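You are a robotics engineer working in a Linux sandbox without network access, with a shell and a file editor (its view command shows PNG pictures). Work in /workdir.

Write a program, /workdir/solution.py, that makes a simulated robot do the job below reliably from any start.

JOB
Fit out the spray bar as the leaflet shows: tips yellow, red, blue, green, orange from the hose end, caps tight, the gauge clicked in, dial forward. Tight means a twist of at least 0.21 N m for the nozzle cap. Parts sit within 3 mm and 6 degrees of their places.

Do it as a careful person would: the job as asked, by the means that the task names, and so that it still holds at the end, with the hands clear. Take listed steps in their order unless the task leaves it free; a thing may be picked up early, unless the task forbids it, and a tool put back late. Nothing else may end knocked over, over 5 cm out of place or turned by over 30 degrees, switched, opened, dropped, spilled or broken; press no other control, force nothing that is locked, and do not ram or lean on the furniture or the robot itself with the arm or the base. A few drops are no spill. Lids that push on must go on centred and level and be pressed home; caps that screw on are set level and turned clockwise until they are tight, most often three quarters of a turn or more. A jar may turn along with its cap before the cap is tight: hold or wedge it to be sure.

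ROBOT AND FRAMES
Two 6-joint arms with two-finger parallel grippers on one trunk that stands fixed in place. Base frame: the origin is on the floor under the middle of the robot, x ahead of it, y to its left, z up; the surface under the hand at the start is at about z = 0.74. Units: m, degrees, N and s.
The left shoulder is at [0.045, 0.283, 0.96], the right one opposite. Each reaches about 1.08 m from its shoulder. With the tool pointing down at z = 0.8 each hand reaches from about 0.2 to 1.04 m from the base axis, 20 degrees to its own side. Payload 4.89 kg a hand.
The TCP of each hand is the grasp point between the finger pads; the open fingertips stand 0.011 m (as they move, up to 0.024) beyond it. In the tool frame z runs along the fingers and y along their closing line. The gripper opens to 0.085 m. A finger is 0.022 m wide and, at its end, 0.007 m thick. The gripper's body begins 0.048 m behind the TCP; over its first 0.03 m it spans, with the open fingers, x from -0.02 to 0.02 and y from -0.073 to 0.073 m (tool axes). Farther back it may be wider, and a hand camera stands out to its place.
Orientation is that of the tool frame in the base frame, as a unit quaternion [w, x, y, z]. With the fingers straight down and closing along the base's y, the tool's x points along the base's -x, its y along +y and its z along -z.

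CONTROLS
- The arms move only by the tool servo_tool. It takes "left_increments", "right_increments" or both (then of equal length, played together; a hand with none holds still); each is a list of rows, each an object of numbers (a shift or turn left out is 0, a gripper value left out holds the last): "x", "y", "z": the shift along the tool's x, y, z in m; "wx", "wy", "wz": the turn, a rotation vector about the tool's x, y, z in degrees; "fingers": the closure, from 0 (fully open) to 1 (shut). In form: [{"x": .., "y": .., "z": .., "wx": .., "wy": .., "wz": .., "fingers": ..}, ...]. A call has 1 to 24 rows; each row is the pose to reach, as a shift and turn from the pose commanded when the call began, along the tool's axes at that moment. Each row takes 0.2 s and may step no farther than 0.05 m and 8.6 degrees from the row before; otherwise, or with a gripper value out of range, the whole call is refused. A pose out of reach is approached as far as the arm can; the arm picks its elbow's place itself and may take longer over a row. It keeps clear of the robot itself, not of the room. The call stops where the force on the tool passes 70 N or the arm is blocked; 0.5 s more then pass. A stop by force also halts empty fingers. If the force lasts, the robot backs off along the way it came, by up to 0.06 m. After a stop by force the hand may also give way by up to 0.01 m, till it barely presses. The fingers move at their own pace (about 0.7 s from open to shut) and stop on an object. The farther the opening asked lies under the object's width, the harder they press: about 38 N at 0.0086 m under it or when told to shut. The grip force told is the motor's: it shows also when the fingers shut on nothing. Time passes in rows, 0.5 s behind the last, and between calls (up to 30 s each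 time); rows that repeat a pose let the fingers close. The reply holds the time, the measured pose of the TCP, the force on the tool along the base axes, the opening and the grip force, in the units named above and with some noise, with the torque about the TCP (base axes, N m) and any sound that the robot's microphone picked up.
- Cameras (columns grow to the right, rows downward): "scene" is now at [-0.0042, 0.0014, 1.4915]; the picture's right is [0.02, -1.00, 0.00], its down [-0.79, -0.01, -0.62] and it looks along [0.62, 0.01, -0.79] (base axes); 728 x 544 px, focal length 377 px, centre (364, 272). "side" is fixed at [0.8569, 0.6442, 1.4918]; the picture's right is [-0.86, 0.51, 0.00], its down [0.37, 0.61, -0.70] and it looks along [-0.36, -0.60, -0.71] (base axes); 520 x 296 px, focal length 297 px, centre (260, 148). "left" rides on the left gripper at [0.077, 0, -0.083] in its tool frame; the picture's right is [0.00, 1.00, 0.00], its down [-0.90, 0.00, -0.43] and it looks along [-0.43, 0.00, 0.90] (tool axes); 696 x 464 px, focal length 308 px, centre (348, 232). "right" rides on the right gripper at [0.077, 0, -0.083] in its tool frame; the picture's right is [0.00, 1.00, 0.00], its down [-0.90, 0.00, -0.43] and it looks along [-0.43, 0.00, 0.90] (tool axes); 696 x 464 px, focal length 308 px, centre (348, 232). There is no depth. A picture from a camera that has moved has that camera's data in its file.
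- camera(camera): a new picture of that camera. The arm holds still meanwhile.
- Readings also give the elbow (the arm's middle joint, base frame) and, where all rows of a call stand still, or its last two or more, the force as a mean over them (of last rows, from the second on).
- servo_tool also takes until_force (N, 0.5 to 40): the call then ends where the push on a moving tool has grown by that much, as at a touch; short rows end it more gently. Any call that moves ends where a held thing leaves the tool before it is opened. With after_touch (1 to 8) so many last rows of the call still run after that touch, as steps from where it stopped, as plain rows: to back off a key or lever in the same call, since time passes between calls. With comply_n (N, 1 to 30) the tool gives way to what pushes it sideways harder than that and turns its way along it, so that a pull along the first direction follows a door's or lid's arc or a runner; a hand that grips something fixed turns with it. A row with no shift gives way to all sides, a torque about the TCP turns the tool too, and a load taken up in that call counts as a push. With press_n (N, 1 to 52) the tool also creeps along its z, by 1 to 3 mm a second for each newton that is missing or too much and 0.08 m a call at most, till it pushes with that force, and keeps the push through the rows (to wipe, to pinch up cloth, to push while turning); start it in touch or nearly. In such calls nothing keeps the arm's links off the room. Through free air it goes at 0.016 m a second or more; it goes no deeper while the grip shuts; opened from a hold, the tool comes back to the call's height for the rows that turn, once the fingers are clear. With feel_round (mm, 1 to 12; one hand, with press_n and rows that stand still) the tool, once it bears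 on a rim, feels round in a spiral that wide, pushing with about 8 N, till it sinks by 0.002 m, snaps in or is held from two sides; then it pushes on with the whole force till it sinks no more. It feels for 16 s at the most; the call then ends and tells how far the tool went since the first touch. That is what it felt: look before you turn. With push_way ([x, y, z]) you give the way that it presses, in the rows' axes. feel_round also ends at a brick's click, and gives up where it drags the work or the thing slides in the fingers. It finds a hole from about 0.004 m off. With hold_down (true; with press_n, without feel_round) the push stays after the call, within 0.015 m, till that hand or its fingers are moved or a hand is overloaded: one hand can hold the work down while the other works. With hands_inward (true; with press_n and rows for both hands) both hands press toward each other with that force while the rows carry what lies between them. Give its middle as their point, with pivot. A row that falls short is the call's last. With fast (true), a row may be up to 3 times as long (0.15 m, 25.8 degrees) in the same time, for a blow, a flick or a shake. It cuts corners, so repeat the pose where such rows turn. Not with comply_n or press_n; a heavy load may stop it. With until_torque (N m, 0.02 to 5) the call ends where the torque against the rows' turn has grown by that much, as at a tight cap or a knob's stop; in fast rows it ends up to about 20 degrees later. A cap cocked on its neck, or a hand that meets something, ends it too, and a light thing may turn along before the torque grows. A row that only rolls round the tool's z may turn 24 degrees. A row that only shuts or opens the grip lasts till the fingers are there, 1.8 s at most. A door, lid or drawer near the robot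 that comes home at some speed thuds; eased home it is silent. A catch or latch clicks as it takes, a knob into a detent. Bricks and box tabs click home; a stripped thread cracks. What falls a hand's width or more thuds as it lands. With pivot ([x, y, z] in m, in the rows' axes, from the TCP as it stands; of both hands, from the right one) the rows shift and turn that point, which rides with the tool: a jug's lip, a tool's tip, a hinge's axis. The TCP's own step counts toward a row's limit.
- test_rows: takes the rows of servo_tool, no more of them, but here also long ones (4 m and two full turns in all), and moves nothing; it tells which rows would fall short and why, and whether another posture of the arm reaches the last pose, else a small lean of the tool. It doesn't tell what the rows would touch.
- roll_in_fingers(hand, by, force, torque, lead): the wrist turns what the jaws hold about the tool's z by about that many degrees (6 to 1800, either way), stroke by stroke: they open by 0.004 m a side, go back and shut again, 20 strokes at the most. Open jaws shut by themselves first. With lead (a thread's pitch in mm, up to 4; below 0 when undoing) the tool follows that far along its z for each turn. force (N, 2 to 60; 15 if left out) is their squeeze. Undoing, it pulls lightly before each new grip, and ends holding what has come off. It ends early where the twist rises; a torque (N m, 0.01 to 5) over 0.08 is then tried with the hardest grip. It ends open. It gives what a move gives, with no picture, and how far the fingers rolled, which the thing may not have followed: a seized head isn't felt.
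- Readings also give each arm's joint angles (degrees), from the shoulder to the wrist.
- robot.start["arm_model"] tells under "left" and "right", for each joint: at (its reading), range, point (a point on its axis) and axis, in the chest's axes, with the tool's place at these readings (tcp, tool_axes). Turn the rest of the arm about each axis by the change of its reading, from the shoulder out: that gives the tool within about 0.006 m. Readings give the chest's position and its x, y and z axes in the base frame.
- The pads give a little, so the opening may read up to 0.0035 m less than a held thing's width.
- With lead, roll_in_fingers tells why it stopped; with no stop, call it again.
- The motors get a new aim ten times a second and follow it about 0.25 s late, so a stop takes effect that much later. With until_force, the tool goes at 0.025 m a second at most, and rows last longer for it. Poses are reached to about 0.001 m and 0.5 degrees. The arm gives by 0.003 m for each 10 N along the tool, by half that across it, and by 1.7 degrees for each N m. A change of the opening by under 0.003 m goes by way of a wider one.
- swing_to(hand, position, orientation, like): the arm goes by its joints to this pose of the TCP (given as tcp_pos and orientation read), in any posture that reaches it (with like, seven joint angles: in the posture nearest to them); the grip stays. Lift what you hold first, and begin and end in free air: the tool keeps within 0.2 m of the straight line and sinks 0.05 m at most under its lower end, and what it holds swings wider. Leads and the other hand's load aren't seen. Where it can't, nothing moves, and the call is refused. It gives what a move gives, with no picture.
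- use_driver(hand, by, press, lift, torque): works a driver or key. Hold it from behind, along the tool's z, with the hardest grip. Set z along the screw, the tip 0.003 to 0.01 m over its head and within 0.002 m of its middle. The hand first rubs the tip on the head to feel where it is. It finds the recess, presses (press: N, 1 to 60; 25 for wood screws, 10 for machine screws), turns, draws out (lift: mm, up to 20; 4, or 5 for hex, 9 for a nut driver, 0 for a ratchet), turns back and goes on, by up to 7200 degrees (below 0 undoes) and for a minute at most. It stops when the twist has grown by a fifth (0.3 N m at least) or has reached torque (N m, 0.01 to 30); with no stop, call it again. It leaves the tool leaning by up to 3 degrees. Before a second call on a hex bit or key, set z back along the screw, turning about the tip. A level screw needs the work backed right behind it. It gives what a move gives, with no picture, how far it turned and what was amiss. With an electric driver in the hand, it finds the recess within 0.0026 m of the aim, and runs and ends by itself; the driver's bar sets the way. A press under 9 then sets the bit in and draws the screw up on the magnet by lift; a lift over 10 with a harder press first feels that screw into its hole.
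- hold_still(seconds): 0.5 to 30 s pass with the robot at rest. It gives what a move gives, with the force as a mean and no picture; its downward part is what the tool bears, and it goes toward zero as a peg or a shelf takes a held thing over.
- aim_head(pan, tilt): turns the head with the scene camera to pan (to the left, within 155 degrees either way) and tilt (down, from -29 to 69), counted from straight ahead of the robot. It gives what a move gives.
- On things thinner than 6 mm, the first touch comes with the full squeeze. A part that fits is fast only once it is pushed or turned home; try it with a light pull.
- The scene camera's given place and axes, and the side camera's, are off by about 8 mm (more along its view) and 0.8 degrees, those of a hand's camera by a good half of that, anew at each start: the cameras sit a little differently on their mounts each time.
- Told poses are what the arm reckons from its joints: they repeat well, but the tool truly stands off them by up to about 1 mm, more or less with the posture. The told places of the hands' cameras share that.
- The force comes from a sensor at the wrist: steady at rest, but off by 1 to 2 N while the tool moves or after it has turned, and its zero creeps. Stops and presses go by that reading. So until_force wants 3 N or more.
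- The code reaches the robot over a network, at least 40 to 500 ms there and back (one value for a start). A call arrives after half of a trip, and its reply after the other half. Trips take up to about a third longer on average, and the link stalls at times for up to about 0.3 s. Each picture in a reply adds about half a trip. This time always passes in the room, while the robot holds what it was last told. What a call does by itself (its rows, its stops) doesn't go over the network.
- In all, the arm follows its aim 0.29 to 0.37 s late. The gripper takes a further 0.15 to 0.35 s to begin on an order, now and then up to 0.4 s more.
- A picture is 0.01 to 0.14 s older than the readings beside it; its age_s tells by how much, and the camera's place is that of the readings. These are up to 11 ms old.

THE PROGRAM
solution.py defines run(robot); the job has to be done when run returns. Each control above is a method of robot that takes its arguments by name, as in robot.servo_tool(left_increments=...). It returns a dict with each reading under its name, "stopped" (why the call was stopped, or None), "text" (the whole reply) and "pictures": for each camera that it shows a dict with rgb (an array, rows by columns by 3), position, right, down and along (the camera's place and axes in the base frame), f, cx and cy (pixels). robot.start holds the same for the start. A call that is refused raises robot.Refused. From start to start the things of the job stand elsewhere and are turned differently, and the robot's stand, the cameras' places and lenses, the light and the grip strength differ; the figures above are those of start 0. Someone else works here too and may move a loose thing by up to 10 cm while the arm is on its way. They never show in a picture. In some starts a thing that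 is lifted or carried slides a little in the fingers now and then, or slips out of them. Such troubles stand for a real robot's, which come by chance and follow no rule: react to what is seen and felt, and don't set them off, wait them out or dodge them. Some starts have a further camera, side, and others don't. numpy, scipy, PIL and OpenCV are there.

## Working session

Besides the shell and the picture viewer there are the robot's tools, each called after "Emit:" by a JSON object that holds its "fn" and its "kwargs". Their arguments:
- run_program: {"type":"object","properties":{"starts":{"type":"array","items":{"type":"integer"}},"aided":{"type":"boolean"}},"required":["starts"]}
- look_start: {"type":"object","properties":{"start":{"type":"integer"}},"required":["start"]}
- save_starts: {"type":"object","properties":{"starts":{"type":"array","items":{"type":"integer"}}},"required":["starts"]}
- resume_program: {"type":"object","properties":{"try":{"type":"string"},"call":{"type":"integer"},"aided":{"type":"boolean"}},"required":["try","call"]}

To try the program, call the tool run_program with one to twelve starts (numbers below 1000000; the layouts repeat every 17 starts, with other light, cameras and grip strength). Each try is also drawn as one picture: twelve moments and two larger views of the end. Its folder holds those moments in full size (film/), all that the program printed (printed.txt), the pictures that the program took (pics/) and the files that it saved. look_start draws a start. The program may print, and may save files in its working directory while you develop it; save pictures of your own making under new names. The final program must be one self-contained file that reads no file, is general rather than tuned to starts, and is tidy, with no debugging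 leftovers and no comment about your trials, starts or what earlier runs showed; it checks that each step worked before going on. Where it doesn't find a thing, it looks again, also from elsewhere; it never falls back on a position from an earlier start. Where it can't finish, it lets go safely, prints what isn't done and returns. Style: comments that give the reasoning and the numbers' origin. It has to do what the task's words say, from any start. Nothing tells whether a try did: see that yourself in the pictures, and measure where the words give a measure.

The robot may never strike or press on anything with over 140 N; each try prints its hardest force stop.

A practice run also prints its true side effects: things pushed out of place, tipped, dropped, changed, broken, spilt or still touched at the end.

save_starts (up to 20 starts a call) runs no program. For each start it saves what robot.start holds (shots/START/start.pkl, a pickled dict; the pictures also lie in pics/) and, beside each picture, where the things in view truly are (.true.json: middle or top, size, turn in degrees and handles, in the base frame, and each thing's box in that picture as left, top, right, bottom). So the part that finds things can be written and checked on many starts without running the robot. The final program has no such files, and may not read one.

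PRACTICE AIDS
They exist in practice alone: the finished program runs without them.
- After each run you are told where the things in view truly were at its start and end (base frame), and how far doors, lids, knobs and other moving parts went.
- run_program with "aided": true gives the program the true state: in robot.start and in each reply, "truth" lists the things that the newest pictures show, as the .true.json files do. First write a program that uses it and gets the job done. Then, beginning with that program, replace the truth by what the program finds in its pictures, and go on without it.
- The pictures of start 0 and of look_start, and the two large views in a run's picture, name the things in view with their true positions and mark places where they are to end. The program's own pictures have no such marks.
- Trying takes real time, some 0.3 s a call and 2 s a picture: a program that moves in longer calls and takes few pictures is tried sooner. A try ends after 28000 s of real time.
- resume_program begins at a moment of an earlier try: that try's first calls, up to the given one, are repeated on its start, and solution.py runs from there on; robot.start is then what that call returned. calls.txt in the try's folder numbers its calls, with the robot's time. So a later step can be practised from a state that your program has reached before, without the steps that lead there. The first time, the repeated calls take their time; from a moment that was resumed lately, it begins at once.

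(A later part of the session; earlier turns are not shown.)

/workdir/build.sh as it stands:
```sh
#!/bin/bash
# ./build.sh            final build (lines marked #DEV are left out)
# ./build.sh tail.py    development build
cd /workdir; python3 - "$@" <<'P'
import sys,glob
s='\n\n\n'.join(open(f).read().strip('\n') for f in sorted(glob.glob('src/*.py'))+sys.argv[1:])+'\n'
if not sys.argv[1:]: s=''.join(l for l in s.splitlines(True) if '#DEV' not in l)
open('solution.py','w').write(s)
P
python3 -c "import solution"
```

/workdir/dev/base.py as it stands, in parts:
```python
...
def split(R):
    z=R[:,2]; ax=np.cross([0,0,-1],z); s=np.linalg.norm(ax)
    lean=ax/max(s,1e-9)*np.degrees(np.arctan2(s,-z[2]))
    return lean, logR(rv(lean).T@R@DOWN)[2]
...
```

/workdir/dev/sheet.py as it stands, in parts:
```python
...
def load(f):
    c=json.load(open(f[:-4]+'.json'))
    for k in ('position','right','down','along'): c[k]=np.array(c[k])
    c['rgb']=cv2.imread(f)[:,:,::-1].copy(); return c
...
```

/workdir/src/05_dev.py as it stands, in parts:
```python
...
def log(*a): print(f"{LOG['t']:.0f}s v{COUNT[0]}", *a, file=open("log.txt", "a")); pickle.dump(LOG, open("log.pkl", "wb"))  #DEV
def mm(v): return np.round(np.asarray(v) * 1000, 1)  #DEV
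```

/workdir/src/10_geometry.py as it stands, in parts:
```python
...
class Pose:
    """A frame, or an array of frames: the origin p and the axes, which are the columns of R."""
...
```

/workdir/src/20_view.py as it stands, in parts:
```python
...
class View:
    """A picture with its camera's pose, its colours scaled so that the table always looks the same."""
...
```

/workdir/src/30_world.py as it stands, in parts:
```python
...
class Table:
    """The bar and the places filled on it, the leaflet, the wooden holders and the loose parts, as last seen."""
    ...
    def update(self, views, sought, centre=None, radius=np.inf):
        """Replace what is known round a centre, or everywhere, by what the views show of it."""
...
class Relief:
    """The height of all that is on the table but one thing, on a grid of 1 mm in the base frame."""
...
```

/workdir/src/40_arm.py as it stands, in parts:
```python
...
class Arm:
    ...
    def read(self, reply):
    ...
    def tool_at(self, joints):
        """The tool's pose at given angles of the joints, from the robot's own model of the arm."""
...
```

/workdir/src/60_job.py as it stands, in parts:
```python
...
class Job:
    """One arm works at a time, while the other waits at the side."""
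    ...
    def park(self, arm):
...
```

```bash
cd /workdir; ls runs/020_start1; cat runs/020_start1/printed.txt | tail; cat runs/020_start1/log.txt; tail -5 runs/020_start1/calls.txt | cut -c1-300; grep -h swing runs/020_start*/log.txt | head -20
```

```text
calls.txt
film
film.png
log.pkl
log.txt
pics
printed.txt
solution.py
21s v6 calibrated left [ 0.3148  3.4565  4.179   0.0932 -0.0411 -0.3024] [0.6154 0.0556 0.7405] 0.09082645491538552
32s v6      . stopped in row 15 (left hand): the force on the tool changed None [0.6156 0.0553 0.8464] [ 0.1 -0.2 -0.6] 0.0
32s v6 height True 0.6
69s v20 calibrated right [-3.59    4.0597  9.2224 -0.0543 -0.3654 -0.3016] [0.6148 0.0557 0.7404] 0.16898061200365078
80s v20      . stopped in row 15 (right hand): the force on the tool change None [0.6148 0.0556 0.8459] [-0.2  0.4  0.7] 0.0
80s v20 height True 0.2
70 93.8 s camera
71 95.2 s servo_tool
72 95.4 s camera
73 96.8 s servo_tool
74 96.9 s camera
508s v83    swing None [-10.0, 0.1, 0.0, 126.9, 96.7, 30.0, -0.5] [ 453.7 -140.4  994.3]
588s v88    swing None [-10.0, 0.0, 0.0, 126.9, 96.8, 30.0, -0.4] [ 453.7 -140.4  994.3]
666s v93    swing None [-9.9, 0.2, 0.0, 126.8, 96.7, 30.0, -0.4] [ 453.7 -140.4  994.3]
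740s v98    swing None [-10.0, 0.0, 0.0, 126.9, 96.9, 30.1, 0.0] [ 453.7 -140.4  994.3]
808s v103    swing None [-10.0, -0.1, 0.0, 127.0, 97.2, 30.1, 0.3] [ 453.7 -140.4  994.3]
878s v108    swing None [-10.0, 0.0, 0.0, 127.0, 97.0, 30.0, 0.1] [ 453.7 -140.4  994.3]
945s v113    swing None [-10.0, 0.1, 0.0, 127.0, 96.9, 29.9, 0.1] [ 453.7 -140.4  994.3]
1012s v118    swing None [-9.9, 0.1, 0.0, 126.9, 96.9, 30.0, -0.1] [ 453.7 -140.4  994.3]
1077s v123    swing None [-9.9, 0.1, 0.0, 126.9, 96.7, 30.0, -0.4] [ 453.7 -140.4  994.3]
1154s v128    swing None [-10.0, 0.0, 0.0, 127.1, 97.0, 29.9, 0.0] [ 453.7 -140.4  994.3]
1221s v133    swing None [-10.0, 0.0, 0.0, 127.0, 96.9, 29.9, 0.0] [ 453.7 -140.4  994.3]
1288s v138    swing None [-9.9, 0.0, 0.0, 126.9, 97.1, 30.2, 0.2] [ 453.7 -140.4  994.3]
1484s v158    swing None [-10.0, 0.1, 0.0, 127.0, 97.0, 29.9, 0.2] [ 453.7 -140.4  994.3]
1564s v163    swing None [-9.9, 0.0, 0.0, 127.0, 97.0, 30.0, 0.0] [ 453.7 -140.4  994.3]
1645s v168    swing None [-10.0, 0.0, 0.0, 127.0, 97.0, 30.0, 0.2] [ 453.7 -140.4  994.3]
1731s v173    swing None [-9.9, 0.0, 0.0, 127.0, 97.1, 30.1, -0.2] [ 453.7 -140.4  994.3]
1816s v178    swing None [-10.0, 0.0, 0.0, 127.0, 97.0, 30.1, 0.1] [ 453.7 -140.4  994.3]
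1904s v183    swing None [-10.0, 0.1, 0.0, 126.9, 96.8, 30.0, -0.1] [ 453.7 -140.4  994.3]
752s v97    swing None [10.0, -0.1, 0.0, 127.1, 97.3, 30.0, 0.4] [334.4  22.7 994.1]
823s v102    swing None [9.9, 0.0, 0.0, 127.2, 97.2, 29.8, 0.0] [334.4  22.7 994.1]
```

```bash
cd /workdir && cut -c1-190 runs/020_start9/log.txt
```

```text
22s v6 calibrated left [-1.6514  1.2559  8.994  -0.0308 -0.0307  0.8947] [0.7157 0.0557 0.7396] 0.12059576322693033
32s v6      . stopped in row 15 (left hand): the force on the tool changed None [0.7158 0.0557 0.8449] [ 0.3 -0.2  1.2] 0.0
32s v6 height True 0.1
70s v20 calibrated right [-1.3473  0.3873 -1.5874  0.369   0.409   0.1028] [0.7159 0.0548 0.7396] 0.08684423270111097
87s v20      . stopped in row 16 (right hand): the force on the tool change None [0.7162 0.0547 0.8451] [ 0.6 -0.1  0.7] 0.0
87s v20 height True 0.2
111s v28 survey [('gau', 0.8), ('yel', 0.8), ('yel', 0.53), ('red', 0.86), ('blu', 0.86), ('gre', 0.86), ('ora', 0.87), ('cap', 0.92), ('cap', 0.89), ('cap', 0.88), ('cap', 0.86), ('cap', 0.
111s v28 == the strainer in neck 1
159s v32    inspect 0.08 [ 0.3 -0.9 -0. ] at [639.9 340.6 753.6] tilt 0 0.9
159s v32    plan left c0.3 w18 o0 d6.0 take c0.0 lean0 op28 leave c0.3 lean0
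173s v33    pregrasp [-0.1  0.1 -0. ] 0.8
173s v33    refit [ 0.   0.  -0.5]
173s v33    refit [ 0.2  0.1 -0.5]
180s v33    gripped 17.2 [ 0.4 -0.1  0.4] [0.2 0.5 0.6]
187s v35    landmark [ 0.2  0.1 -0.1] 0.76
189s v36    held [ 0.5  0.1 -0. ] foot [ 0.3  0.2 -0. ] [-0.2 -0.4 -0. ] 0.77 17.2
199s v36    insert (0, 0) [-0.2 -0.2  5.9] [0.5 0.5 0.5]
205s v38    home? the strainer in neck 1 0.91 0.63 [ 0.7  0.5 -1.1] 0
205s v38 == the strainer in neck 2
218s v42    inspect 0.08 [ 0.5 -0.9 -0. ] at [844.9 144.7 753.6] tilt 0 0.89
218s v42    plan left c0.3 w18 o0 d6.0 take c0.0 lean0 op28 leave c0.3 lean0
236s v43    pregrasp [-0.1 -0.  -0. ] 0.81
236s v43    refit [ 0.1 -0.  -0.6]
236s v43    refit [ 0.1 -0.1 -0.6]
243s v43    gripped 17.2 [ 0.1  0.  -0.5] [ 0.1 -0.1  0.7]
250s v45    landmark [ 0.  -0.  -0.1] 0.79
252s v46    held [0.8 0.1 0. ] foot [0.5 0.  0. ] [ 0.1 -0.6 -0. ] 0.75 17.2
259s v46    insert (0, 0) [0.2 0.1 5.3] [ 0.6 -0.1  0.1]
265s v48    home? the strainer in neck 2 0.94 0.65 [-0.1  0.5 -0.6] 0
265s v48 == the strainer in neck 3
280s v52    inspect 0.08 [-0.2 -0.1 -0. ] at [810.8  94.6 753.6] tilt 0 0.91
280s v52    plan left c0.3 w18 o0 d6.0 take c0.0 lean0 op28 leave c0.3 lean0
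298s v53    pregrasp [ 0.   0.1 -0. ] 0.79
298s v53    refit [ 0.1  0.  -0.4]
298s v53    refit [ 0.2  0.  -0.4]
305s v53    gripped 17.6 [-0.3 -0.4  0.5] [ 0.1 -0.3  0.1]
312s v55    landmark [ 0.3  0.1 -0.3] 0.79
314s v56    held [ 0.7 -0.  -0. ] foot [ 0.5 -0.   0. ] [-0.  -0.5 -0. ] 0.75 17.6
322s v56    insert (0, 0) [-0.2  0.   5.7] [-0.9  0.7 -0.4]
328s v58    home? the strainer in neck 3 0.91 0.63 [ 0.2  0.3 -1.1] 0
328s v58 == the strainer in neck 4
341s v62    inspect 0.08 [ 0.1 -0.4  0. ] at [667.8  87.6 753.6] tilt 0 0.86
341s v62    plan left c0.3 w18 o0 d6.0 take c0.0 lean0 op28 leave c0.3 lean0
358s v63    pregrasp [ 0.  0. -0.] 0.83
358s v63    refit [ 0.1 -0.  -0.4]
358s v63    refit [ 0.2  0.  -0.4]
367s v63    gripped 16.8 [0.  0.6 0.3] [-0.3  0.1  0.1]
374s v65    landmark [ 0.2 -0.1 -0.4] 0.79
376s v66    held [ 0.4 -0.1 -0. ] foot [ 0.3 -0.2 -0. ] [ 0.2 -0.3 -0. ] 0.75 16.8
386s v66    insert (0, 0) [-0.4  0.5  5.7] [ 0.2  0.1 -0.4]
392s v68    home? the strainer in neck 4 0.9 0.61 [ 0.3  0.  -1. ] 0
392s v68 == the strainer in neck 5
413s v72    inspect 0.08 [-0.6 -0.1 -0. ] at [553.6  -6.3 753.8] tilt 0 0.9
413s v72    plan right c0.3 w18 o0 d6.0 take c0.0 lean0 op28 leave c0.3 lean0
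436s v73    pregrasp [-0.3  0.  -0. ] 0.83
436s v73    refit [-0.   0.  -0.5]
436s v73    refit [-0.1  0.2 -0.5]
442s v73    gripped 17.6 [-0.3  0.2  0.4] [0.8 0.8 0.7]
450s v75    landmark [ 0.1  0.  -0. ] 0.77
452s v76    held [ 0.1 -0.  -0. ] foot [-0.  -0.1 -0. ] [ 0.2 -0.3 -0. ] 0.77 17.6
462s v76    insert (0, 0) [ 0.4 -0.1  5.5] [-0.3 -0.6  0. ]
468s v78    home? the strainer in neck 5 0.88 0.69 [-0.6  0.5 -0.8] 0
468s v78 == the yellow tip on neck 1
487s v82    inspect 0.08 [ 0.3 -0.1 -0. ] at [541.8  86.5 750.6] tilt 0 0.83
487s v82    plan left c0.0 w12 o0 d5.5 take c0.0 lean0 op28 leave c0.0 lean0
510s v83    pregrasp [-0.1  0.1 -0. ] 0.82
510s v83    refit [ 0.1 -0.  -0.7]
510s v83    refit [ 0.2 -0.1 -0.7]
518s v83    gripped 12.0 [-0.1  0.1  0.5] [-0.1  0.   0.3]
525s v85    home? the strainer in neck 1 0.94 0.59 [ 0.4  0.2 -0.4] 0
525s v85    landmark [ 0.2 -0.4 -0.2] 0.59
527s v86    held [-0.5 -0.   0. ] foot [-0.4 -0.   0. ] [-0.   0.1  0. ] 0.57 12.0
533s v86      . stopped in row 3 (left hand): the force on the tool changed  None [0.7152 0.1851 0.8542] [-0.3 -0.2  0.5] 0.012
533s v86    insert (0, 0) [-0.3 -0.2 -0.8] [-0.3 -0.2  0.5]
539s v88    home? the yellow tip on neck 1 0.84 0.78 [ 0.4 -0.9 -0.8] 0
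539s v88 == the red tip on neck 2
553s v92    inspect 0.08 [ 0.4 -0.3 -0. ] at [535.8 -93.5 750.6] tilt 0 0.88
553s v92    plan left c0.0 w12 o0 d5.5 take c0.0 lean0 op28 leave c0.0 lean0
582s v93    pregrasp [-0.1  0.4 -0. ] 0.78
582s v93    refit [ 0.1  0.1 -1. ]
582s v93    refit [ 0.4  0.1 -1. ]
589s v93    gripped 12.0 [0.1 0.4 0.1] [-0.2  0.   0.3]
596s v95    home? the strainer in neck 2 0.94 0.6 [-0.   0.5 -0.8] 0
596s v95    landmark [ 0.4  0.  -0.4] 0.6
598s v96    held [-0.3  0.   0. ] foot [-0.3  0.   0. ] [0. 0. 0.] 0.66 12.0
604s v96      . stopped in row 4 (left hand): the force on the tool changed  None [0.7152 0.1209 0.8535] [0.1 0.1 1.2] 0.012
604s v96    insert (0, 0) [-0.7  0.2 -0.8] [0.1 0.1 1.2]
611s v98    home? the red tip on neck 2 0.88 0.8 [-0.2 -0.4 -1.5] 0
611s v98 == the blue tip on neck 3
631s v102    inspect 0.08 [ 0.3 -0.4 -0. ] at [ 655.5 -319.3  750.8] tilt 0 0.89
631s v102    plan right c0.0 w12 o0 d5.5 take c0.0 lean0 op28 leave c0.0 lean0
646s v103    pregrasp [-0.   0.2 -0. ] 0.8
646s v103    refit [ 0.   0.1 -0.4]
646s v103    refit [ 0.1  0.2 -0.4]
655s v103    gripped 12.0 [ 0.5 -0.1  0.2] [ 0.2 -0.5  1. ]
662s v105    home? the strainer in neck 3 0.88 0.67 [ 0.3 -0.1 -0.7] 0
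662s v105    landmark [-0.1 -0.4 -0.4] 0.66
664s v106    held [-0.3  0.   0. ] foot [-0.4  0.   0. ] [ 0.  -0.1  0. ] 0.69 12.0
670s v106      . stopped in row 4 (right hand): the force on the tool changed None [0.7162 0.0546 0.8541] [ 0.  -0.4  0.7] 0.012
670s v106    insert (0, 0) [ 0.2 -0.1 -0.6] [ 0.  -0.4  0.7]
676s v108    home? the blue tip on neck 3 0.82 0.77 [ 0.8 -0.3 -1.1] 0
676s v108 == the green tip on neck 4
691s v112 SETBACK the green tip is no longer where it was seen
708s v112 == the green tip on neck 4
770s v128 survey [('gau', 0.82), ('gre', 0.84), ('ora', 0.8), ('cap', 0.9), ('cap', 0.88), ('cap', 0.88), ('cap', 0.88), ('cap', 0.88)]
770s v128 SETBACK no green tip was at hand, so the table was looked over again
788s v128 == the green tip on neck 4
807s v132    inspect 0.08 [-0.1  1.1  0. ] at [ 662.5 -185.2  750.8] tilt 0 0.86
807s v132    plan right c0.0 w12 o0 d5.5 take c0.0 lean0 op28 leave c0.0 lean0
824s v133    pregrasp [ 0.1  0.2 -0. ] 0.79
824s v133    refit [ 0.   0.  -0.2]
824s v133    refit [ 0.1  0.3 -0.2]
834s v133    gripped 12.0 [-0.2 -0.7 -0. ] [ 0.2 -0.6  1.1]
841s v135    home? the strainer in neck 4 0.88 0.67 [ 0.3 -0.3 -0.8] 0
841s v135    landmark [-0.4 -0.3 -0.5] 0.65
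843s v136    held [0.1 0.  0. ] foot [0.1 0.  0. ] [0.  0.1 0. ] 0.7 12.0
851s v136      . stopped in row 4 (right hand): the force on the tool changed None [ 0.7145 -0.0108  0.8541] [-1.1  0.1  1.4] 0.012
851s v136    insert (0, 0) [-0.5 -0.  -0.3] [-1.1  0.1  1.4]
857s v138    home? the green tip on neck 4 0.84 0.8 [ 0.7 -0.7 -0.9] 0
857s v138 == the orange tip on neck 5
872s v142    inspect 0.08 [-0.2  0.1  0. ] at [ 641.8 -111.4  750.8] tilt 0 0.82
872s v142    plan right c1.0 w12 o0 d4.0 take c0.5 lean12 op28 leave c0.1 lean12
890s v143    pregrasp [ 0.1  0.1 -0. ] 0.82
890s v143    refit [ 0.   0.  -0.2]
890s v143    refit [ 0.1  0.1 -0.2]
898s v143    gripped 11.6 [-0.3  0.1  0.2] [-0.4  0.7 -0.3]
905s v145    home? the strainer in neck 5 0.88 0.86 [-0.7  0.6 -0.8] 0
905s v145    landmark [ 0.5  0.7 -0.4] 0.84
907s v146    held [0.1 0.  0. ] foot [0.1 0.  0. ] [0. 0. 0.] 0.65 11.6
918s v146      . stopped in row 4 (right hand): the force on the tool changed None [ 0.72   -0.0732  0.8554] [ 0.   0.2 -0.2] 0.0116
918s v146    insert (0, 0) [-0.1 -0.1 -0.3] [ 0.   0.2 -0.2]
924s v148    home? the orange tip on neck 5 0.8 0.81 [-0.5  0.4 -1. ] 0
924s v148 == the cap on neck 1
943s v152    inspect 0.08 [ 0.1 -0.3 -0. ] at [732.1 338.3 748.4] tilt 0 0.89
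943s v152    plan left c1.2 w31 o0 d6.5 take c0.0 lean0 op40 leave c1.2 lean0
952s v153    pregrasp [-0.   0.3 -0. ] 0.77
952s v153    refit [ 0.1  0.1 -0.4]
952s v153    refit [ 0.2  0.3 -0.4]
959s v153    gripped 32.4 [0.3 0.3 0. ] [ 0.  -0.2  0.7]
966s v155    home? the yellow tip on neck 1 0.82 0.82 [ 0.5 -1.  -0.4] 0
966s v155    landmark [-1.1 -0.5 -0.2] 0.83
968s v156    held [-0.3  0.   0. ] foot [-0.2 -0.   0. ] [0.1 0.2 0. ] 0.77 32.4
978s v156      . stopped in row 15 (left hand): the force on the tool changed None [0.7152 0.1857 0.8461] [0.  0.3 0.1] 0.0312
978s v156    insert (0, 0) [ 0.1  0.1 -0.3] [0.  0.3 0.1]
984s v158    home? the cap on neck 1 0.35 0.8 [ 0.1  0.3 -1. ] 0
984s v158 SETBACK the cap on neck 1 is not seen to be home
986s v158 == the cap on neck 1
998s v162    home? the cap on neck 1 0.47 0.84 [ 0.2  0.  -0.4] 0
998s v162 == the cap on neck 1
1078s v162    roll 1050.0 7 [ 0.1  0.2 -4.9] [0.22, -0.04, 0.13] 46.4
1102s v162      . the twist at the wrist rose to the torque asked for None [0.7158 0.1859 0.8412] [-0.1  0.1  0.7] 0.0456
1102s v162    roll 39.0 2 [ 0.1  0.3 -5.3] [-0.02, 0.02, -0.06] 45.6
1103s v162 == the cap on neck 2
1118s v166    inspect 0.08 [-0.1  0.3 -0. ] at [805.7 331.6 748.4] tilt 0 0.88
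1118s v166    plan left c1.2 w31 o0 d6.5 take c0.0 lean0 op40 leave c1.2 lean0
1128s v167    pregrasp [ 0.1  0.1 -0. ] 0.81
1128s v167    refit [ 0.1  0.1 -0.5]
1128s v167    refit [ 0.4  0.1 -0.5]
1135s v167    gripped 32.8 [-0.  -0.3 -0.6] [-0.7 -0.3  0.7]
1143s v169    home? the red tip on neck 2 0.86 0.8 [-0.2 -0.6 -0.8] 0
1143s v169    landmark [-0.8  0.3 -0.3] 0.79
1145s v170    held [ 0.2 -0.   0. ] foot [ 0.2 -0.   0. ] [-0.  -0.1  0. ] 0.7 32.8
1154s v170      . stopped in row 14 (left hand): the force on the tool changed None [0.7157 0.1206 0.8459] [ 0.1 -0.1 -0.2] 0.0328
1154s v170    insert (0, 0) [ 0.5 -0.2  0.1] [ 0.1 -0.1 -0.2]
1160s v172    home? the cap on neck 2 0.39 0.81 [ 0.1  0.4 -0.6] 0
1160s v172 SETBACK the cap on neck 2 is not seen to be home
1161s v172 == the cap on neck 2
1173s v176    home? the cap on neck 2 0.45 0.83 [ 0.2  0.1 -0.5] 0
1173s v176 == the cap on neck 2
1255s v176    roll 1050.0 7 [-0.3 -0.3 -6.5] [0.25, -0.02, 0.14] 49.2
1281s v176      . the twist at the wrist rose to the torque asked for None [0.7159 0.1204 0.8401] [ 0.  -1.  -0.3] 0.0496
1281s v176    roll 61.0 3 [ 0.2 -0.2 -6.4] [0.17, -0.06, 0.05] 49.6
1282s v176 == the cap on neck 3
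1296s v180    inspect 0.08 [-0.2 -0.2 -0. ] at [463.2 105.6 748.4] tilt 0 0.89
1296s v180    plan left c1.2 w31 o0 d6.5 take c0.0 lean0 op40 leave c1.2 lean0
1311s v181    pregrasp [ 0.4  0.1 -0. ] 0.77
1311s v181    refit [ 0.3  0.  -0.4]
1311s v181    refit [ 0.6  0.  -0.4]
1318s v181    gripped 30.4 [-0.  -0.3  0.4] [ 0.4 -0.3  0. ]
1327s v183    home? the blue tip on neck 3 0.85 0.74 [ 0.6  0.2 -0.8] 0
1327s v183    landmark [-0.  -0.4 -0.4] 0.72
1329s v184    held [0.4 0.  0. ] foot [0.4 0.  0. ] [-0.  -0.1  0. ] 0.65 30.4
1339s v184      . stopped in row 15 (left hand): the force on the tool changed None [0.7166 0.0554 0.8464] [-0.2  0.1  1. ] 0.0304
1339s v184    insert (0, 0) [ 0.3  0.2 -0.4] [-0.2  0.1  1. ]
1345s v186    home? the cap on neck 3 0.4 0.8 [ 0.2  0.2 -0.5] 0
1345s v186 == the cap on neck 3
1419s v186    roll 1050.0 7 [-0.2 -0.  -5.9] [0.23, -0.06, 0.13] 45.6
1443s v186      . the twist at the wrist rose to the torque asked for None [0.7152 0.0558 0.8406] [-0.7  0.3 -0.1] 0.0456
1443s v186    roll 39.0 2 [-0.5  0.2 -5.9] [-0.08, -0.08, -0.06] 45.6
1444s v186 == the cap on neck 4
1468s v190    inspect 0.08 [-0.2 -0.3 -0. ] at [813.1   6.7 748.6] tilt 0 0.91
1468s v190    plan right c1.3 w31 o-0 d6.5 take c0.0 lean6 op40 leave c1.2 lean6
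1480s v191    pregrasp [-0.3  0.2 -0. ] 0.83
1480s v191    refit [-0.   0.1 -0.2]
1480s v191    refit [-0.1  0.3 -0.2]
1486s v191    gripped 31.2 [-0.1  0.  -0. ] [-0.2 -0.3  0.9]
1494s v193    home? the green tip on neck 4 0.85 0.8 [ 0.6 -0.8 -0.9] 0
1494s v193    landmark [-1.  -0.7 -0.4] 0.79
1496s v194    held [-0.1 -0.   0. ] foot [-0.1 -0.   0. ] [0.  0.3 0. ] 0.85 31.2
1504s v194      . stopped in row 15 (right hand): the force on the tool change None [ 0.7134 -0.0111  0.8463] [ 0.   0.1 -0.5] 0.0308
1504s v194    insert (0, 0) [-0.3  0.1 -0.1] [ 0.   0.1 -0.5]
1510s v196    home? the cap on neck 4 0.45 0.88 [ 0.1  0.1 -0.7] 0
1510s v196 == the cap on neck 4
1583s v196    roll 1050.0 7 [ 0.2  0.2 -4.1] [-0.5, -0.38, -0.03] 46.4
1608s v196      . the twist at the wrist rose to the torque asked for None [ 0.7157 -0.0103  0.8429] [ 0.3 -0.5  0.1] 0.0456
1608s v196    roll 39.0 2 [-0.1 -0.  -3.8] [0.02, 0.07, -0.01] 45.6
1609s v196 == the cap on neck 5
1625s v200    inspect 0.08 [ 0.1  1.1 -0. ] at [ 847.3 -295.8  748.6] tilt 0 0.91
1625s v200    plan right c1.2 w31 o0 d6.5 take c0.0 lean0 op40 leave c1.2 lean0
1644s v201    pregrasp [-0.  0. -0.] 0.81
1644s v201    refit [ 0.   0.  -0.3]
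1644s v201    refit [ 0.1  0.  -0.3]
1653s v201    gripped 32.8 [ 0.6 -0.   0.3] [-0.6 -0.4 -0.4]
1661s v203    home? the orange tip on neck 5 0.82 0.82 [-0.6  0.2 -0.8] 0
1661s v203    landmark [-0.   0.5 -0.3] 0.82
1663s v204    held [-0.1  0.   0. ] foot [-0.1 -0.   0. ] [0.1 0.1 0. ] 0.73 32.8
1675s v204      . stopped in row 15 (right hand): the force on the tool change None [ 0.7164 -0.0751  0.8466] [-0.4  0.1  1. ] 0.0328
1675s v204    insert (0, 0) [ 0.3 -0.3 -0.2] [-0.4  0.1  1. ]
1682s v206    home? the cap on neck 5 0.44 0.85 [ 0.1 -0.2  0.1] 0
1682s v206 == the cap on neck 5
1758s v206    roll 1050.0 7 [ 0.3 -0.2 -5.1] [-0.47, -0.36, -0.01] 49.2
1783s v206      . the twist at the wrist rose to the torque asked for None [ 0.7154 -0.0751  0.8417] [-1.2  1.5 -1.5] 0.0496
1783s v206    roll 61.0 3 [-0.1  0.2 -5. ] [-0.19, -0.21, 0.01] 49.6
1784s v206 == the gauge in the coupler
1802s v210    inspect 0.08 [-0.7 -0.2 -0. ] at [ 828.2 -135.3  775.8] tilt 0 0.84
1802s v210    plan right c0.1 w22 o0 d10.0 take c0.0 lean0 op32 leave c0.1 lean0
1814s v211    pregrasp [ 0.3 -0.6 -0. ] 0.5
1814s v211    refit [ 0.2 -0.1 -0.5]
1814s v211    refit [ 0.3 -0.2 -0.5]
1821s v211    gripped 22.0 [ 0.3  0.6 -0.1] [ 0.2 -0.2  0.7]
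1828s v213    landmark [-0.2  0.2 -0.2] 0.79
1830s v214    held [-0.3 -0.   0. ] foot [-0.1  0.1  0. ] [-0.1  0.2  0.1] 0.71 22.0
1838s v214      . stopped in row 9 (right hand): the force on the tool changed snap [ 0.7156 -0.1498  0.8529] [-1.3 -2.6 -0.7] 0.022
1838s v214    insert (0, 0) [ 0.4 -0.3  0.1] [-1.3 -2.6 -0.7]
1840s v214      . stopped in row 8 (right hand): the force on the tool changed None [ 0.7156 -0.1498  0.8529] [ 0.  -0.6  0.1] 0.022
1840s v214    pull True [0. 0. 0.] [ 0.  -0.6  0.1] ['snap']
1842s v214      . stopped in row 6 (right hand): the force on the tool changed None [ 0.7156 -0.1499  0.8529] [0.4 0.  0.5] 0.022
1848s v216    home? the gauge in the coupler 0.78 0.72 [-0.4 -0.3 -1.1] 0.8
1853s v216 END 0 202.188909569
```

```bash
cd /workdir && grep -n -i -B2 -A2 "swing\|FLIP" runs/019_start6/log.txt | cut -c1-200 | head -40; grep swing runs/019_start6/calls.txt | head; free -m
```

```text
331-2200s v378 == the blue tip on neck 3
332-2216s v382    inspect 0.08 [ 1.7  2.1 -0. ] at [672.5 224.8 748.5] tilt 102 0.57
333:2216s v382    plan left c3.7 w12 o4 d4.0 take c0.3 lean18 op28 leave c2.8 lean84 FLIP
334-2227s v383    pregrasp [-2.3 -0.6 -0. ] 0.53
335-2237s v383      . stopped in row 17 (left hand): the force on the tool changed None [0.6846 0.2249 0.7627] [-0.3 -0.1  0.5] 0.0279
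--
340-2258s v383 == the blue tip on neck 3
341-2278s v387    inspect 0.08 [0.2 1.6 1.6] at [699.2 409.8 748.5] tilt 102 0.56
342:2278s v387    plan left c3.7 w12 o4 d4.0 take c0.3 lean18 op28 leave c2.8 lean84 FLIP
343-2288s v388    pregrasp [-0.9 -1.3 -0. ] 0.52
344-2297s v388      . stopped in row 16 (left hand): the force on the tool changed None [0.7123 0.4153 0.7626] [ 0.3 -0.2  0.5] 0.0283
--
353-2364s v392 == the blue tip on neck 3
354-2387s v396    inspect 0.08 [ 5.3  2.8 -3. ] at [765.8 429.  748.5] tilt 102 0.65
355:2387s v396    plan left c6.5 w12 o-4 d4.0 take c3.2 lean13 op16 leave c2.6 lean90 FLIP
356-2402s v397    pregrasp [ 1.  -0.1 -0. ] 0.62
357-2412s v397      . stopped in row 18 (left hand): the force on the tool changed None [0.7766 0.4375 0.7637] [-0.3 -0.2  1. ] 0.0156
--
362-2439s v397 == the blue tip on neck 3
363-2456s v401    inspect 0.08 [-1.5 -0.7  0.3] at [697.8 422.6 748.5] tilt 102 0.59
364:2456s v401    plan left c3.2 w12 o-4 d5.5 take c0.4 lean12 op28 leave c2.6 lean90 FLIP
365-2470s v402    pregrasp [ 1.   0.5 -0. ] 0.54
366-2480s v402      . stopped in row 16 (left hand): the force on the tool changed None [0.7103 0.4296 0.7621] [0.2 0.  0.5] 0.0283
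--
371-2507s v402 == the blue tip on neck 3
372-2524s v406    inspect 0.08 [-2.2 -0.2  1.8] at [697.2 423.4 748.5] tilt 102 0.57
373:2524s v406    plan left c3.2 w12 o-4 d5.5 take c0.3 lean12 op28 leave c2.6 lean90 FLIP
374-2539s v407    pregrasp [ 1.2  0.5 -0. ] 0.59
375-2548s v407      . stopped in row 18 (left hand): the force on the tool changed None [0.7088 0.432  0.7621] [0.5 0.1 0.8] 0.0283
--
380-2576s v407 == the blue tip on neck 3
381-2592s v411    inspect 0.08 [-2.4  0.6  1.7] at [697.1 424.5 748.5] tilt 102 0.56
382:2592s v411    plan left c3.2 w12 o-4 d5.5 take c0.3 lean12 op28 leave c2.6 lean90 FLIP
383-2606s v412    pregrasp [ 1.1  0.3 -0. ] 0.59
384-2617s v412      . stopped in row 4 (left hand): the force on the tool changed  None [0.7083 0.4329 0.7622] [ 0.4 -0.2  0.8] 0.0283
--
389-2645s v412 == the blue tip on neck 3
390-2661s v416    inspect 0.08 [-4.2  3.4  1.4] at [695.1 427.3 748.5] tilt 102 0.59
391:2661s v416    plan left c3.2 w12 o-4 d5.5 take c0.3 lean12 op28 leave c2.6 lean90 FLIP
392-2676s v417    pregrasp [ 1.2  0.  -0. ] 0.61
               total        used        free      shared  buff/cache   available
Mem:            3984         357        3600          13         257        3627
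Swap:              0           0           0
```

```bash
cd /workdir && cat > dev/t1.py <<'E'
exec(open('/workdir/dev/off.py').read())
import time,resource
d='runs/020_start1'
L=pickle.load(open(d+'/log.pkl','rb'))
fs=sorted([f for f in glob.glob(d+'/pics/*.png') if ('left' in f or 'right' in f) and '/000_' not in f],key=lambda f:int(f.split('/')[-1].split('_')[0]))
print(len(fs))
views=[View(load(f),L['left' if 'left' in f else 'right']['mount'],0.0852) for f in fs]
print(resource.getrusage(0).ru_maxrss/1000)
t=Table(Pose(*L['right']['bar'])); t0=time.time()
t.update(views,None); print(time.time()-t0, resource.getrusage(0).ru_maxrss/1000)
print([(x.kind.name,round(x.match,2)) for x in t.things])
r=Relief(t); print(resource.getrusage(0).ru_maxrss/1000)
E
python3 dev/t1.py
```

```text
28Traceback (most recent call last):
  File "/workdir/dev/t1.py", line 7, in <module>
    views=[View(load(f),L['left' if 'left' in f else 'right']['mount'],0.0852) for f in fs]
                        ~^^^^^^^^^^^^^^^^^^^^^^^^^^^^^^^^^^^^
KeyError: 'right'
```

```bash
cd /workdir && sed -i "s/^print(len(fs))/L['right']=dict(mount=np.array([-3.59,4.0597,9.2224,-0.0543,-0.3654,-0.3016]),bar=L['left']['bar'])/" dev/t1.py && python3 dev/t1.py; dmesg 2>/dev/null | tail -3; cat /sys/fs/cgroup/memory.events /sys/fs/cgroup/memory.max 2>/dev/null; du -sh runs; df -h . | tail -1
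```

```text
423.364
20.510870218276978 523.6
[('gauge', np.float32(0.79)), ('yellow tip', np.float32(0.84)), ('red tip', np.float32(0.87)), ('blue tip', np.float32(0.87)), ('green tip', np.float32(0.84)), ('orange tip', np.float32(0.8)), ('cap', np.float32(0.85)), ('cap', np.float32(0.86)), ('cap', np.float32(0.82)), ('cap', np.float32(0.88)), ('cap', np.float32(0.85)), ('strainer', np.float32(0.9)), ('strainer', np.float32(0.87)), ('strainer', np.float32(0.89)), ('strainer', np.float32(0.85)), ('strainer', np.float32(0.84)), ('socket', np.float32(0.93)), ('socket', np.float32(0.94)), ('socket', np.float32(0.92)), ('socket', np.float32(0.92)), ('socket', np.float32(0.91)), ('socket', np.float32(0.89)), ('socket', np.float32(0.89)), ('socket', np.float32(0.88)), ('socket', np.float32(0.87)), ('socket', np.float32(0.83)), ('socket', np.float32(0.88))]
523.6
1.5G	runs
/dev/vda        252G  3.0G   79G   4% /
```

```bash
cd /workdir && cat > dev/fliptest.py <<'E'
def run(robot):
    job = Job(robot)
    for arm in job.arms: job.park(arm)
    def swing(arm, joints):
        tool = arm.tool_at(joints)
        x, y, z, w = Rotation.from_matrix(tool.R).as_quat().tolist()
        try:
            r = arm.read(robot.swing_to(hand=arm.side, position=tool.p.tolist(), orientation=[w, x, y, z], like=list(map(float, joints))))
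            log(arm.side, joints, mm(tool.p), r[arm.side + "_joint angles"], r["stopped"], r["text"][:150].replace("\n", " "))
            return True
        except robot.Refused as e:
            log(arm.side, joints, mm(tool.p), "REFUSED", e)
    for arm in job.arms:
        for a, b in (([0,0,0,110,110,90,0],[0,0,0,110,20,-90,0]), ([0,0,0,127,127,90,0],[0,0,0,127,37,-90,0]), ([0,-10,0,125,115,90,0],[0,-10,0,125,25,-90,0]),
                     ([0,0,0,110,110,90,0],[0,0,0,127,37,-90,0]), ([0,0,0,110,110,90,120],[0,0,0,110,20,-90,120]), ([0,0,0,110,110,90,-120],[0,0,0,110,20,-90,-120])):
            if swing(arm, a) and swing(arm, b): swing(arm, a)
        job.park(arm)
E
./build.sh dev/fliptest.py; (for i in $(seq 1 40); do free -m | sed -n 2p; sleep 4; done > /tmp/mem.txt &)
```

```text
(no output)
```

Emit:
{"fn": "run_program", "kwargs": {"starts": [0]}}

```text
start 0: the program ran to its end; ended at 147 s after 40 calls; force stops 0; side effects: none; picture: runs/021_start0/film.png
truly, at the start (base frame, m): nozzle strainer middle [0.583, 0.309, 0.754], turned 94.0 degrees; yellow nozzle tip middle [0.573, -0.071, 0.748], turned -87.0 degrees; nozzle strainer middle [0.569, 0.246, 0.754], turned 96.0 degrees; red nozzle tip middle [0.443, -0.077, 0.751], turned -127.0 degrees; nozzle strainer middle [0.512, 0.391, 0.754], turned 52.0 degrees; blue nozzle tip middle [0.781, -0.034, 0.748], turned 124.0 degrees; nozzle strainer middle [0.423, 0.08, 0.754], turned -33.0 degrees; green nozzle tip middle [0.547, -0.317, 0.751], turned -73.0 degrees; nozzle strainer middle [0.724, -0.206, 0.754], turned 116.0 degrees; orange nozzle tip middle [0.676, -0.416, 0.751], turned 54.0 degrees; nozzle cap middle [0.506, 0.006, 0.749], turned -78.0 degrees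; nozzle cap middle [0.712, 0.369, 0.749], turned 126.0 degrees; nozzle cap middle [0.747, 0.063, 0.749], turned 129.0 degrees; nozzle cap middle [0.457, -0.28, 0.749], turned 80.0 degrees; nozzle cap middle [0.744, -0.055, 0.749], turned -165.0 degrees; pressure gauge middle [0.615, -0.303, 0.776], turned 101.0 degrees
truly, at the end (base frame, m): nozzle strainer middle [0.583, 0.309, 0.754], turned 94.0 degrees; yellow nozzle tip middle [0.573, -0.071, 0.748], turned -87.0 degrees; nozzle strainer middle [0.569, 0.246, 0.754], turned 96.0 degrees; red nozzle tip middle [0.443, -0.077, 0.751], turned -127.0 degrees; nozzle strainer middle [0.512, 0.391, 0.754], turned 52.0 degrees; blue nozzle tip middle [0.781, -0.034, 0.748], turned 124.0 degrees; nozzle strainer middle [0.423, 0.08, 0.754], turned -33.0 degrees; green nozzle tip middle [0.547, -0.317, 0.751], turned -73.0 degrees; nozzle strainer middle [0.724, -0.206, 0.754], turned 116.0 degrees; orange nozzle tip middle [0.676, -0.416, 0.751], turned 54.0 degrees; nozzle cap middle [0.506, 0.006, 0.749], turned -78.0 degrees; nozzle cap middle [0.712, 0.369, 0.749], turned 126.0 degrees; nozzle cap middle [0.747, 0.063, 0.749], turned 129.0 degrees; nozzle cap middle [0.457, -0.28, 0.749], turned 80.0 degrees; nozzle cap middle [0.744, -0.055, 0.749], turned -165.0 degrees; pressure gauge middle [0.615, -0.303, 0.776], turned 101.0 degrees
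```

```bash
cd /workdir && cut -c1-260 runs/021_start0/log.txt; awk '{printf "%s ", $3}' /tmp/mem.txt
```

```text
7s v0 left [0, 0, 0, 110, 110, 90, 0] [ 528.3  286.2 1008.9] [0.1, 0.1, 0.0, 109.9, 109.8, 90.3, 0.0] None time: 7.0 left_tcp_pos: [0.528, 0.286, 1.009] left_orientation: [-0.001, 0.001, 1.0, 0.003] left_contact_force: [0.0, 0.0, 0.0] left_moment: [0.0, 0.0
12s v0 left [0, 0, 0, 110, 20, -90, 0] [ 670.3  286.3 1150.9] [-0.2, -0.1, 0.0, 110.0, 19.9, -89.7, 0.0] None time: 11.5 left_tcp_pos: [0.6703, 0.2863, 1.1511] left_orientation: [0.001, 0.707, -0.001, 0.707] left_contact_force: [0.6, 1.1, 0.2] left_moment: [-0
16s v0 left [0, 0, 0, 110, 110, 90, 0] [ 528.3  286.2 1008.9] [0.0, -0.2, 0.0, 110.2, 110.3, 90.1, 0.1] None time: 15.9 left_tcp_pos: [0.5278, 0.286, 1.0085] left_orientation: [0.002, 0.0, 1.0, 0.001] left_contact_force: [-0.3, 0.2, -0.8] left_moment: [-0.02,
17s v0 left [0, 0, 0, 127, 127, 90, 0] [473.  286.2 907.1] [0.1, -0.1, 0.0, 127.1, 127.3, 90.1, 0.1] None time: 17.3 left_tcp_pos: [0.4729, 0.2861, 0.907] left_orientation: [0.002, 0.0, 1.0, 0.001] left_contact_force: [1.1, 0.2, -0.6] left_moment: [-0.02, 
22s v0 left [0, 0, 0, 127, 37, -90, 0] [ 615.   286.2 1049.1] [-0.1, 0.0, 0.0, 127.1, 37.1, -89.8, -0.1] None time: 21.8 left_tcp_pos: [0.6154, 0.2858, 1.0494] left_orientation: [0.0, 0.706, -0.002, 0.708] left_contact_force: [1.4, 2.0, -0.5] left_moment: [-0.
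26s v0 left [0, 0, 0, 127, 127, 90, 0] [473.  286.2 907.1] [-0.2, -0.1, 0.0, 127.1, 127.1, 89.8, -0.2] None time: 26.2 left_tcp_pos: [0.4729, 0.2862, 0.9071] left_orientation: [0.001, 0.0, 1.0, -0.002] left_contact_force: [0.0, -0.2, -0.5] left_moment: [0.02
28s v0 left [0, -10, 0, 125, 115, 90, 0] [441.4 286.2 970.9] [-0.1, -10.2, 0.0, 125.2, 115.2, 89.8, -0.2] None time: 27.5 left_tcp_pos: [0.441, 0.286, 0.9706] left_orientation: [0.002, 0.0, 1.0, -0.002] left_contact_force: [0.6, -0.1, -0.3] left_moment: [0.04,
32s v0 left [0, -10, 0, 125, 25, -90, 0] [ 583.4  286.2 1112.9] [0.1, -10.0, 0.0, 125.0, 25.1, -90.3, -0.2] None time: 32.0 left_tcp_pos: [0.5834, 0.2861, 1.1127] left_orientation: [-0.002, 0.707, 0.001, 0.707] left_contact_force: [0.9, 2.1, -1.3] left_moment:
36s v0 left [0, -10, 0, 125, 115, 90, 0] [441.4 286.2 970.9] [0.0, -10.0, 0.0, 125.0, 115.1, 90.0, 0.2] None time: 36.5 left_tcp_pos: [0.4419, 0.286, 0.971] left_orientation: [0.001, -0.002, 1.0, 0.0] left_contact_force: [0.6, -0.3, -1.2] left_moment: [0.06, 
38s v0 left [0, 0, 0, 110, 110, 90, 0] [ 528.3  286.2 1008.9] [0.0, 0.0, 0.0, 110.0, 110.0, 90.1, 0.1] None time: 37.7 left_tcp_pos: [0.5286, 0.2866, 1.0085] left_orientation: [0.0, -0.001, 1.0, 0.001] left_contact_force: [0.5, -0.1, -0.7] left_moment: [0.02
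42s v0 left [0, 0, 0, 127, 37, -90, 0] [ 615.   286.2 1049.1] [-0.3, 0.0, 0.0, 127.1, 37.1, -89.5, 0.0] None time: 42.2 left_tcp_pos: [0.6154, 0.2865, 1.0494] left_orientation: [0.001, 0.706, -0.001, 0.708] left_contact_force: [1.7, 0.9, -1.1] left_moment: [-
47s v0 left [0, 0, 0, 110, 110, 90, 0] [ 528.3  286.2 1008.9] [-0.1, -0.2, 0.0, 110.2, 110.1, 90.0, 0.0] None time: 46.7 left_tcp_pos: [0.5279, 0.2865, 1.0093] left_orientation: [0.001, -0.001, 1.0, 0.0] left_contact_force: [0.1, -0.2, -0.9] left_moment: [0.03
50s v0 left [0, 0, 0, 110, 110, 90, 120] [ 528.3  286.2 1008.9] [0.0, 0.0, 0.0, 109.9, 109.9, 90.1, 120.1] None time: 50.0 left_tcp_pos: [0.5284, 0.2867, 1.0091] left_orientation: [0.0, 0.867, -0.499, -0.001] left_contact_force: [-0.2, 3.5, -2.8] left_moment: 
54s v0 left [0, 0, 0, 110, 20, -90, 120] [ 670.3  286.3 1150.9] [-0.2, -0.1, 0.0, 110.1, 20.0, -89.7, 120.1] None time: 54.5 left_tcp_pos: [0.6701, 0.2865, 1.1504] left_orientation: [0.613, 0.354, 0.612, 0.353] left_contact_force: [2.3, 0.8, 3.6] left_moment: 
59s v0 left [0, 0, 0, 110, 110, 90, 120] [ 528.3  286.2 1008.9] [-0.1, -0.1, 0.0, 110.2, 110.1, 89.8, 120.0] None time: 59.0 left_tcp_pos: [0.5282, 0.2858, 1.0088] left_orientation: [0.001, 0.866, -0.499, 0.002] left_contact_force: [-1.2, 3.2, -2.8] left_momen
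65s v0 left [0, 0, 0, 110, 110, 90, -120] [ 528.3  286.2 1008.9] [-0.1, 0.1, 0.0, 109.9, 109.7, 89.9, -119.8] None time: 64.7 left_tcp_pos: [0.5282, 0.2857, 1.0088] left_orientation: [0.0, 0.865, 0.502, -0.002] left_contact_force: [1.7, -3.2, 2.1] left_moment:
69s v0 left [0, 0, 0, 110, 20, -90, -120] [ 670.3  286.3 1150.9] [-0.1, 0.0, 0.0, 110.0, 20.0, -89.7, -119.9] None time: 69.4 left_tcp_pos: [0.6704, 0.2858, 1.151] left_orientation: [0.611, -0.353, 0.613, -0.355] left_contact_force: [0.0, 0.5, -4.1] left_momen
74s v0 left [0, 0, 0, 110, 110, 90, -120] [ 528.3  286.2 1008.9] [0.0, 0.0, 0.0, 110.0, 109.9, 90.0, -120.1] None time: 73.9 left_tcp_pos: [0.5281, 0.2861, 1.0095] left_orientation: [0.0, 0.866, 0.499, 0.0] left_contact_force: [0.7, -3.8, 1.7] left_moment: [0.
78s v0 right [0, 0, 0, 110, 110, 90, 0] [ 528.4 -285.8 1008.9] [0.0, 0.1, 0.0, 109.9, 109.9, 90.0, 0.0] None time: 78.1 left_tcp_pos: [0.4492, 0.5806, 1.0991] left_orientation: [-0.001, -0.002, 1.0, 0.001] left_contact_force: [0.7, 0.0, -0.6] left_moment: [0.
82s v0 right [0, 0, 0, 110, 20, -90, 0] [ 670.4 -285.8 1150.9] [0.1, 0.1, 0.0, 109.9, 19.9, -90.2, 0.2] None time: 82.5 left_tcp_pos: [0.4495, 0.5802, 1.0991] left_orientation: [-0.001, -0.002, 1.0, 0.001] left_contact_force: [0.7, -0.6, -0.6] left_moment: [0
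87s v0 right [0, 0, 0, 110, 110, 90, 0] [ 528.4 -285.8 1008.9] [-0.1, 0.1, 0.0, 109.9, 109.9, 89.8, -0.2] None time: 87.0 left_tcp_pos: [0.4495, 0.5802, 1.0991] left_orientation: [-0.001, -0.002, 1.0, 0.001] left_contact_force: [0.3, -0.3, -0.1] left_moment: [
88s v0 right [0, 0, 0, 127, 127, 90, 0] [ 473.1 -285.8  907.1] [-0.2, 0.0, 0.0, 127.0, 126.9, 89.7, -0.3] None time: 88.4 left_tcp_pos: [0.4495, 0.5802, 1.0991] left_orientation: [-0.001, -0.002, 1.0, 0.001] left_contact_force: [0.9, -0.9, -0.2] left_moment: [
93s v0 right [0, 0, 0, 127, 37, -90, 0] [ 615.1 -285.8 1049.1] [0.1, 0.0, 0.0, 127.0, 37.0, -90.2, -0.1] None time: 92.8 left_tcp_pos: [0.4495, 0.5802, 1.0991] left_orientation: [-0.001, -0.002, 1.0, 0.001] left_contact_force: [0.1, -0.2, 0.0] left_moment: [0.
97s v0 right [0, 0, 0, 127, 127, 90, 0] [ 473.1 -285.8  907.1] [0.0, 0.0, 0.0, 127.1, 127.1, 89.9, 0.1] None time: 97.3 left_tcp_pos: [0.4495, 0.5802, 1.0991] left_orientation: [0.0, -0.002, 1.0, 0.001] left_contact_force: [0.6, -0.1, -0.2] left_moment: [0.01
99s v0 right [0, -10, 0, 125, 115, 90, 0] [ 441.5 -285.8  970.9] [0.1, -10.1, 0.0, 125.1, 115.2, 89.9, 0.2] None time: 98.6 left_tcp_pos: [0.4495, 0.5803, 1.0991] left_orientation: [-0.001, -0.002, 1.0, 0.001] left_contact_force: [0.5, 0.2, -0.6] left_moment: 
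103s v0 right [0, -10, 0, 125, 25, -90, 0] [ 583.5 -285.8 1112.8] [0.1, -9.9, 0.0, 124.9, 25.0, -90.3, 0.2] None time: 103.0 left_tcp_pos: [0.4495, 0.5802, 1.0991] left_orientation: [-0.001, -0.002, 1.0, 0.001] left_contact_force: [0.9, -0.2, -0.4] left_moment
108s v0 right [0, -10, 0, 125, 115, 90, 0] [ 441.5 -285.8  970.9] [0.0, -10.0, 0.0, 125.0, 114.9, 90.0, -0.2] None time: 107.5 left_tcp_pos: [0.4495, 0.5802, 1.0991] left_orientation: [-0.001, -0.002, 1.0, 0.001] left_contact_force: [0.7, 0.3, -0.4] left_momen
109s v0 right [0, 0, 0, 110, 110, 90, 0] [ 528.4 -285.8 1008.9] [0.0, 0.1, 0.0, 109.8, 109.7, 90.0, -0.1] None time: 108.8 left_tcp_pos: [0.4494, 0.5804, 1.0992] left_orientation: [0.0, -0.002, 1.0, 0.001] left_contact_force: [0.3, -0.6, -0.2] left_moment: [0.
113s v0 right [0, 0, 0, 127, 37, -90, 0] [ 615.1 -285.8 1049.1] [0.1, 0.1, 0.0, 127.0, 37.1, -90.2, 0.0] None time: 113.3 left_tcp_pos: [0.4495, 0.5802, 1.0991] left_orientation: [-0.001, -0.002, 1.0, 0.001] left_contact_force: [0.7, -0.6, -0.3] left_moment: [
118s v0 right [0, 0, 0, 110, 110, 90, 0] [ 528.4 -285.8 1008.9] [0.0, 0.0, 0.0, 110.0, 110.0, 90.0, 0.1] None time: 117.8 left_tcp_pos: [0.4495, 0.5802, 1.0991] left_orientation: [-0.001, -0.002, 1.0, 0.001] left_contact_force: [0.7, -0.3, -0.6] left_moment: [
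121s v0 right [0, 0, 0, 110, 110, 90, 120] [ 528.4 -285.8 1008.9] [0.0, 0.1, 0.0, 109.8, 109.8, 90.0, 120.0] None time: 121.2 left_tcp_pos: [0.4495, 0.5802, 1.0991] left_orientation: [0.0, -0.002, 1.0, 0.001] left_contact_force: [0.7, 0.2, -0.8] left_moment: [
126s v0 right [0, 0, 0, 110, 20, -90, 120] [ 670.4 -285.8 1150.9] [-0.1, -0.1, 0.0, 110.1, 20.1, -89.7, 119.9] None time: 125.7 left_tcp_pos: [0.4495, 0.5802, 1.0991] left_orientation: [-0.001, -0.002, 1.0, 0.001] left_contact_force: [1.0, 0.1, -0.2] left_mome
130s v0 right [0, 0, 0, 110, 110, 90, 120] [ 528.4 -285.8 1008.9] [0.0, 0.0, 0.0, 110.0, 110.0, 89.9, 119.8] None time: 130.2 left_tcp_pos: [0.4495, 0.5802, 1.0991] left_orientation: [-0.001, -0.002, 1.0, 0.001] left_contact_force: [0.3, 0.0, -0.2] left_moment
136s v0 right [0, 0, 0, 110, 110, 90, -120] [ 528.4 -285.8 1008.9] [0.1, 0.1, 0.0, 109.8, 109.7, 90.1, -119.8] None time: 135.8 left_tcp_pos: [0.4495, 0.5802, 1.0991] left_orientation: [0.0, -0.002, 1.0, 0.001] left_contact_force: [0.6, 0.2, -0.3] left_moment:
140s v0 right [0, 0, 0, 110, 20, -90, -120] [ 670.4 -285.8 1150.9] [0.0, 0.0, 0.0, 109.9, 19.8, -90.0, -119.9] None time: 140.3 left_tcp_pos: [0.4495, 0.5802, 1.0992] left_orientation: [-0.001, -0.002, 1.0, 0.001] left_contact_force: [0.2, 0.4, -0.4] left_mome
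145s v0 right [0, 0, 0, 110, 110, 90, -120] [ 528.4 -285.8 1008.9] [0.0, 0.0, 0.0, 109.9, 110.0, 89.9, -119.9] None time: 144.8 left_tcp_pos: [0.4495, 0.5803, 1.0991] left_orientation: [-0.001, -0.002, 1.0, 0.001] left_contact_force: [-0.5, -0.4, -0.7] left_mo
394 379 369 358 357 357 357 357 357 407 407 407 407 407 410 410 405 404 404 404 404 404 404 405 405 401 401 401 401 401 402 362 354 361 
```

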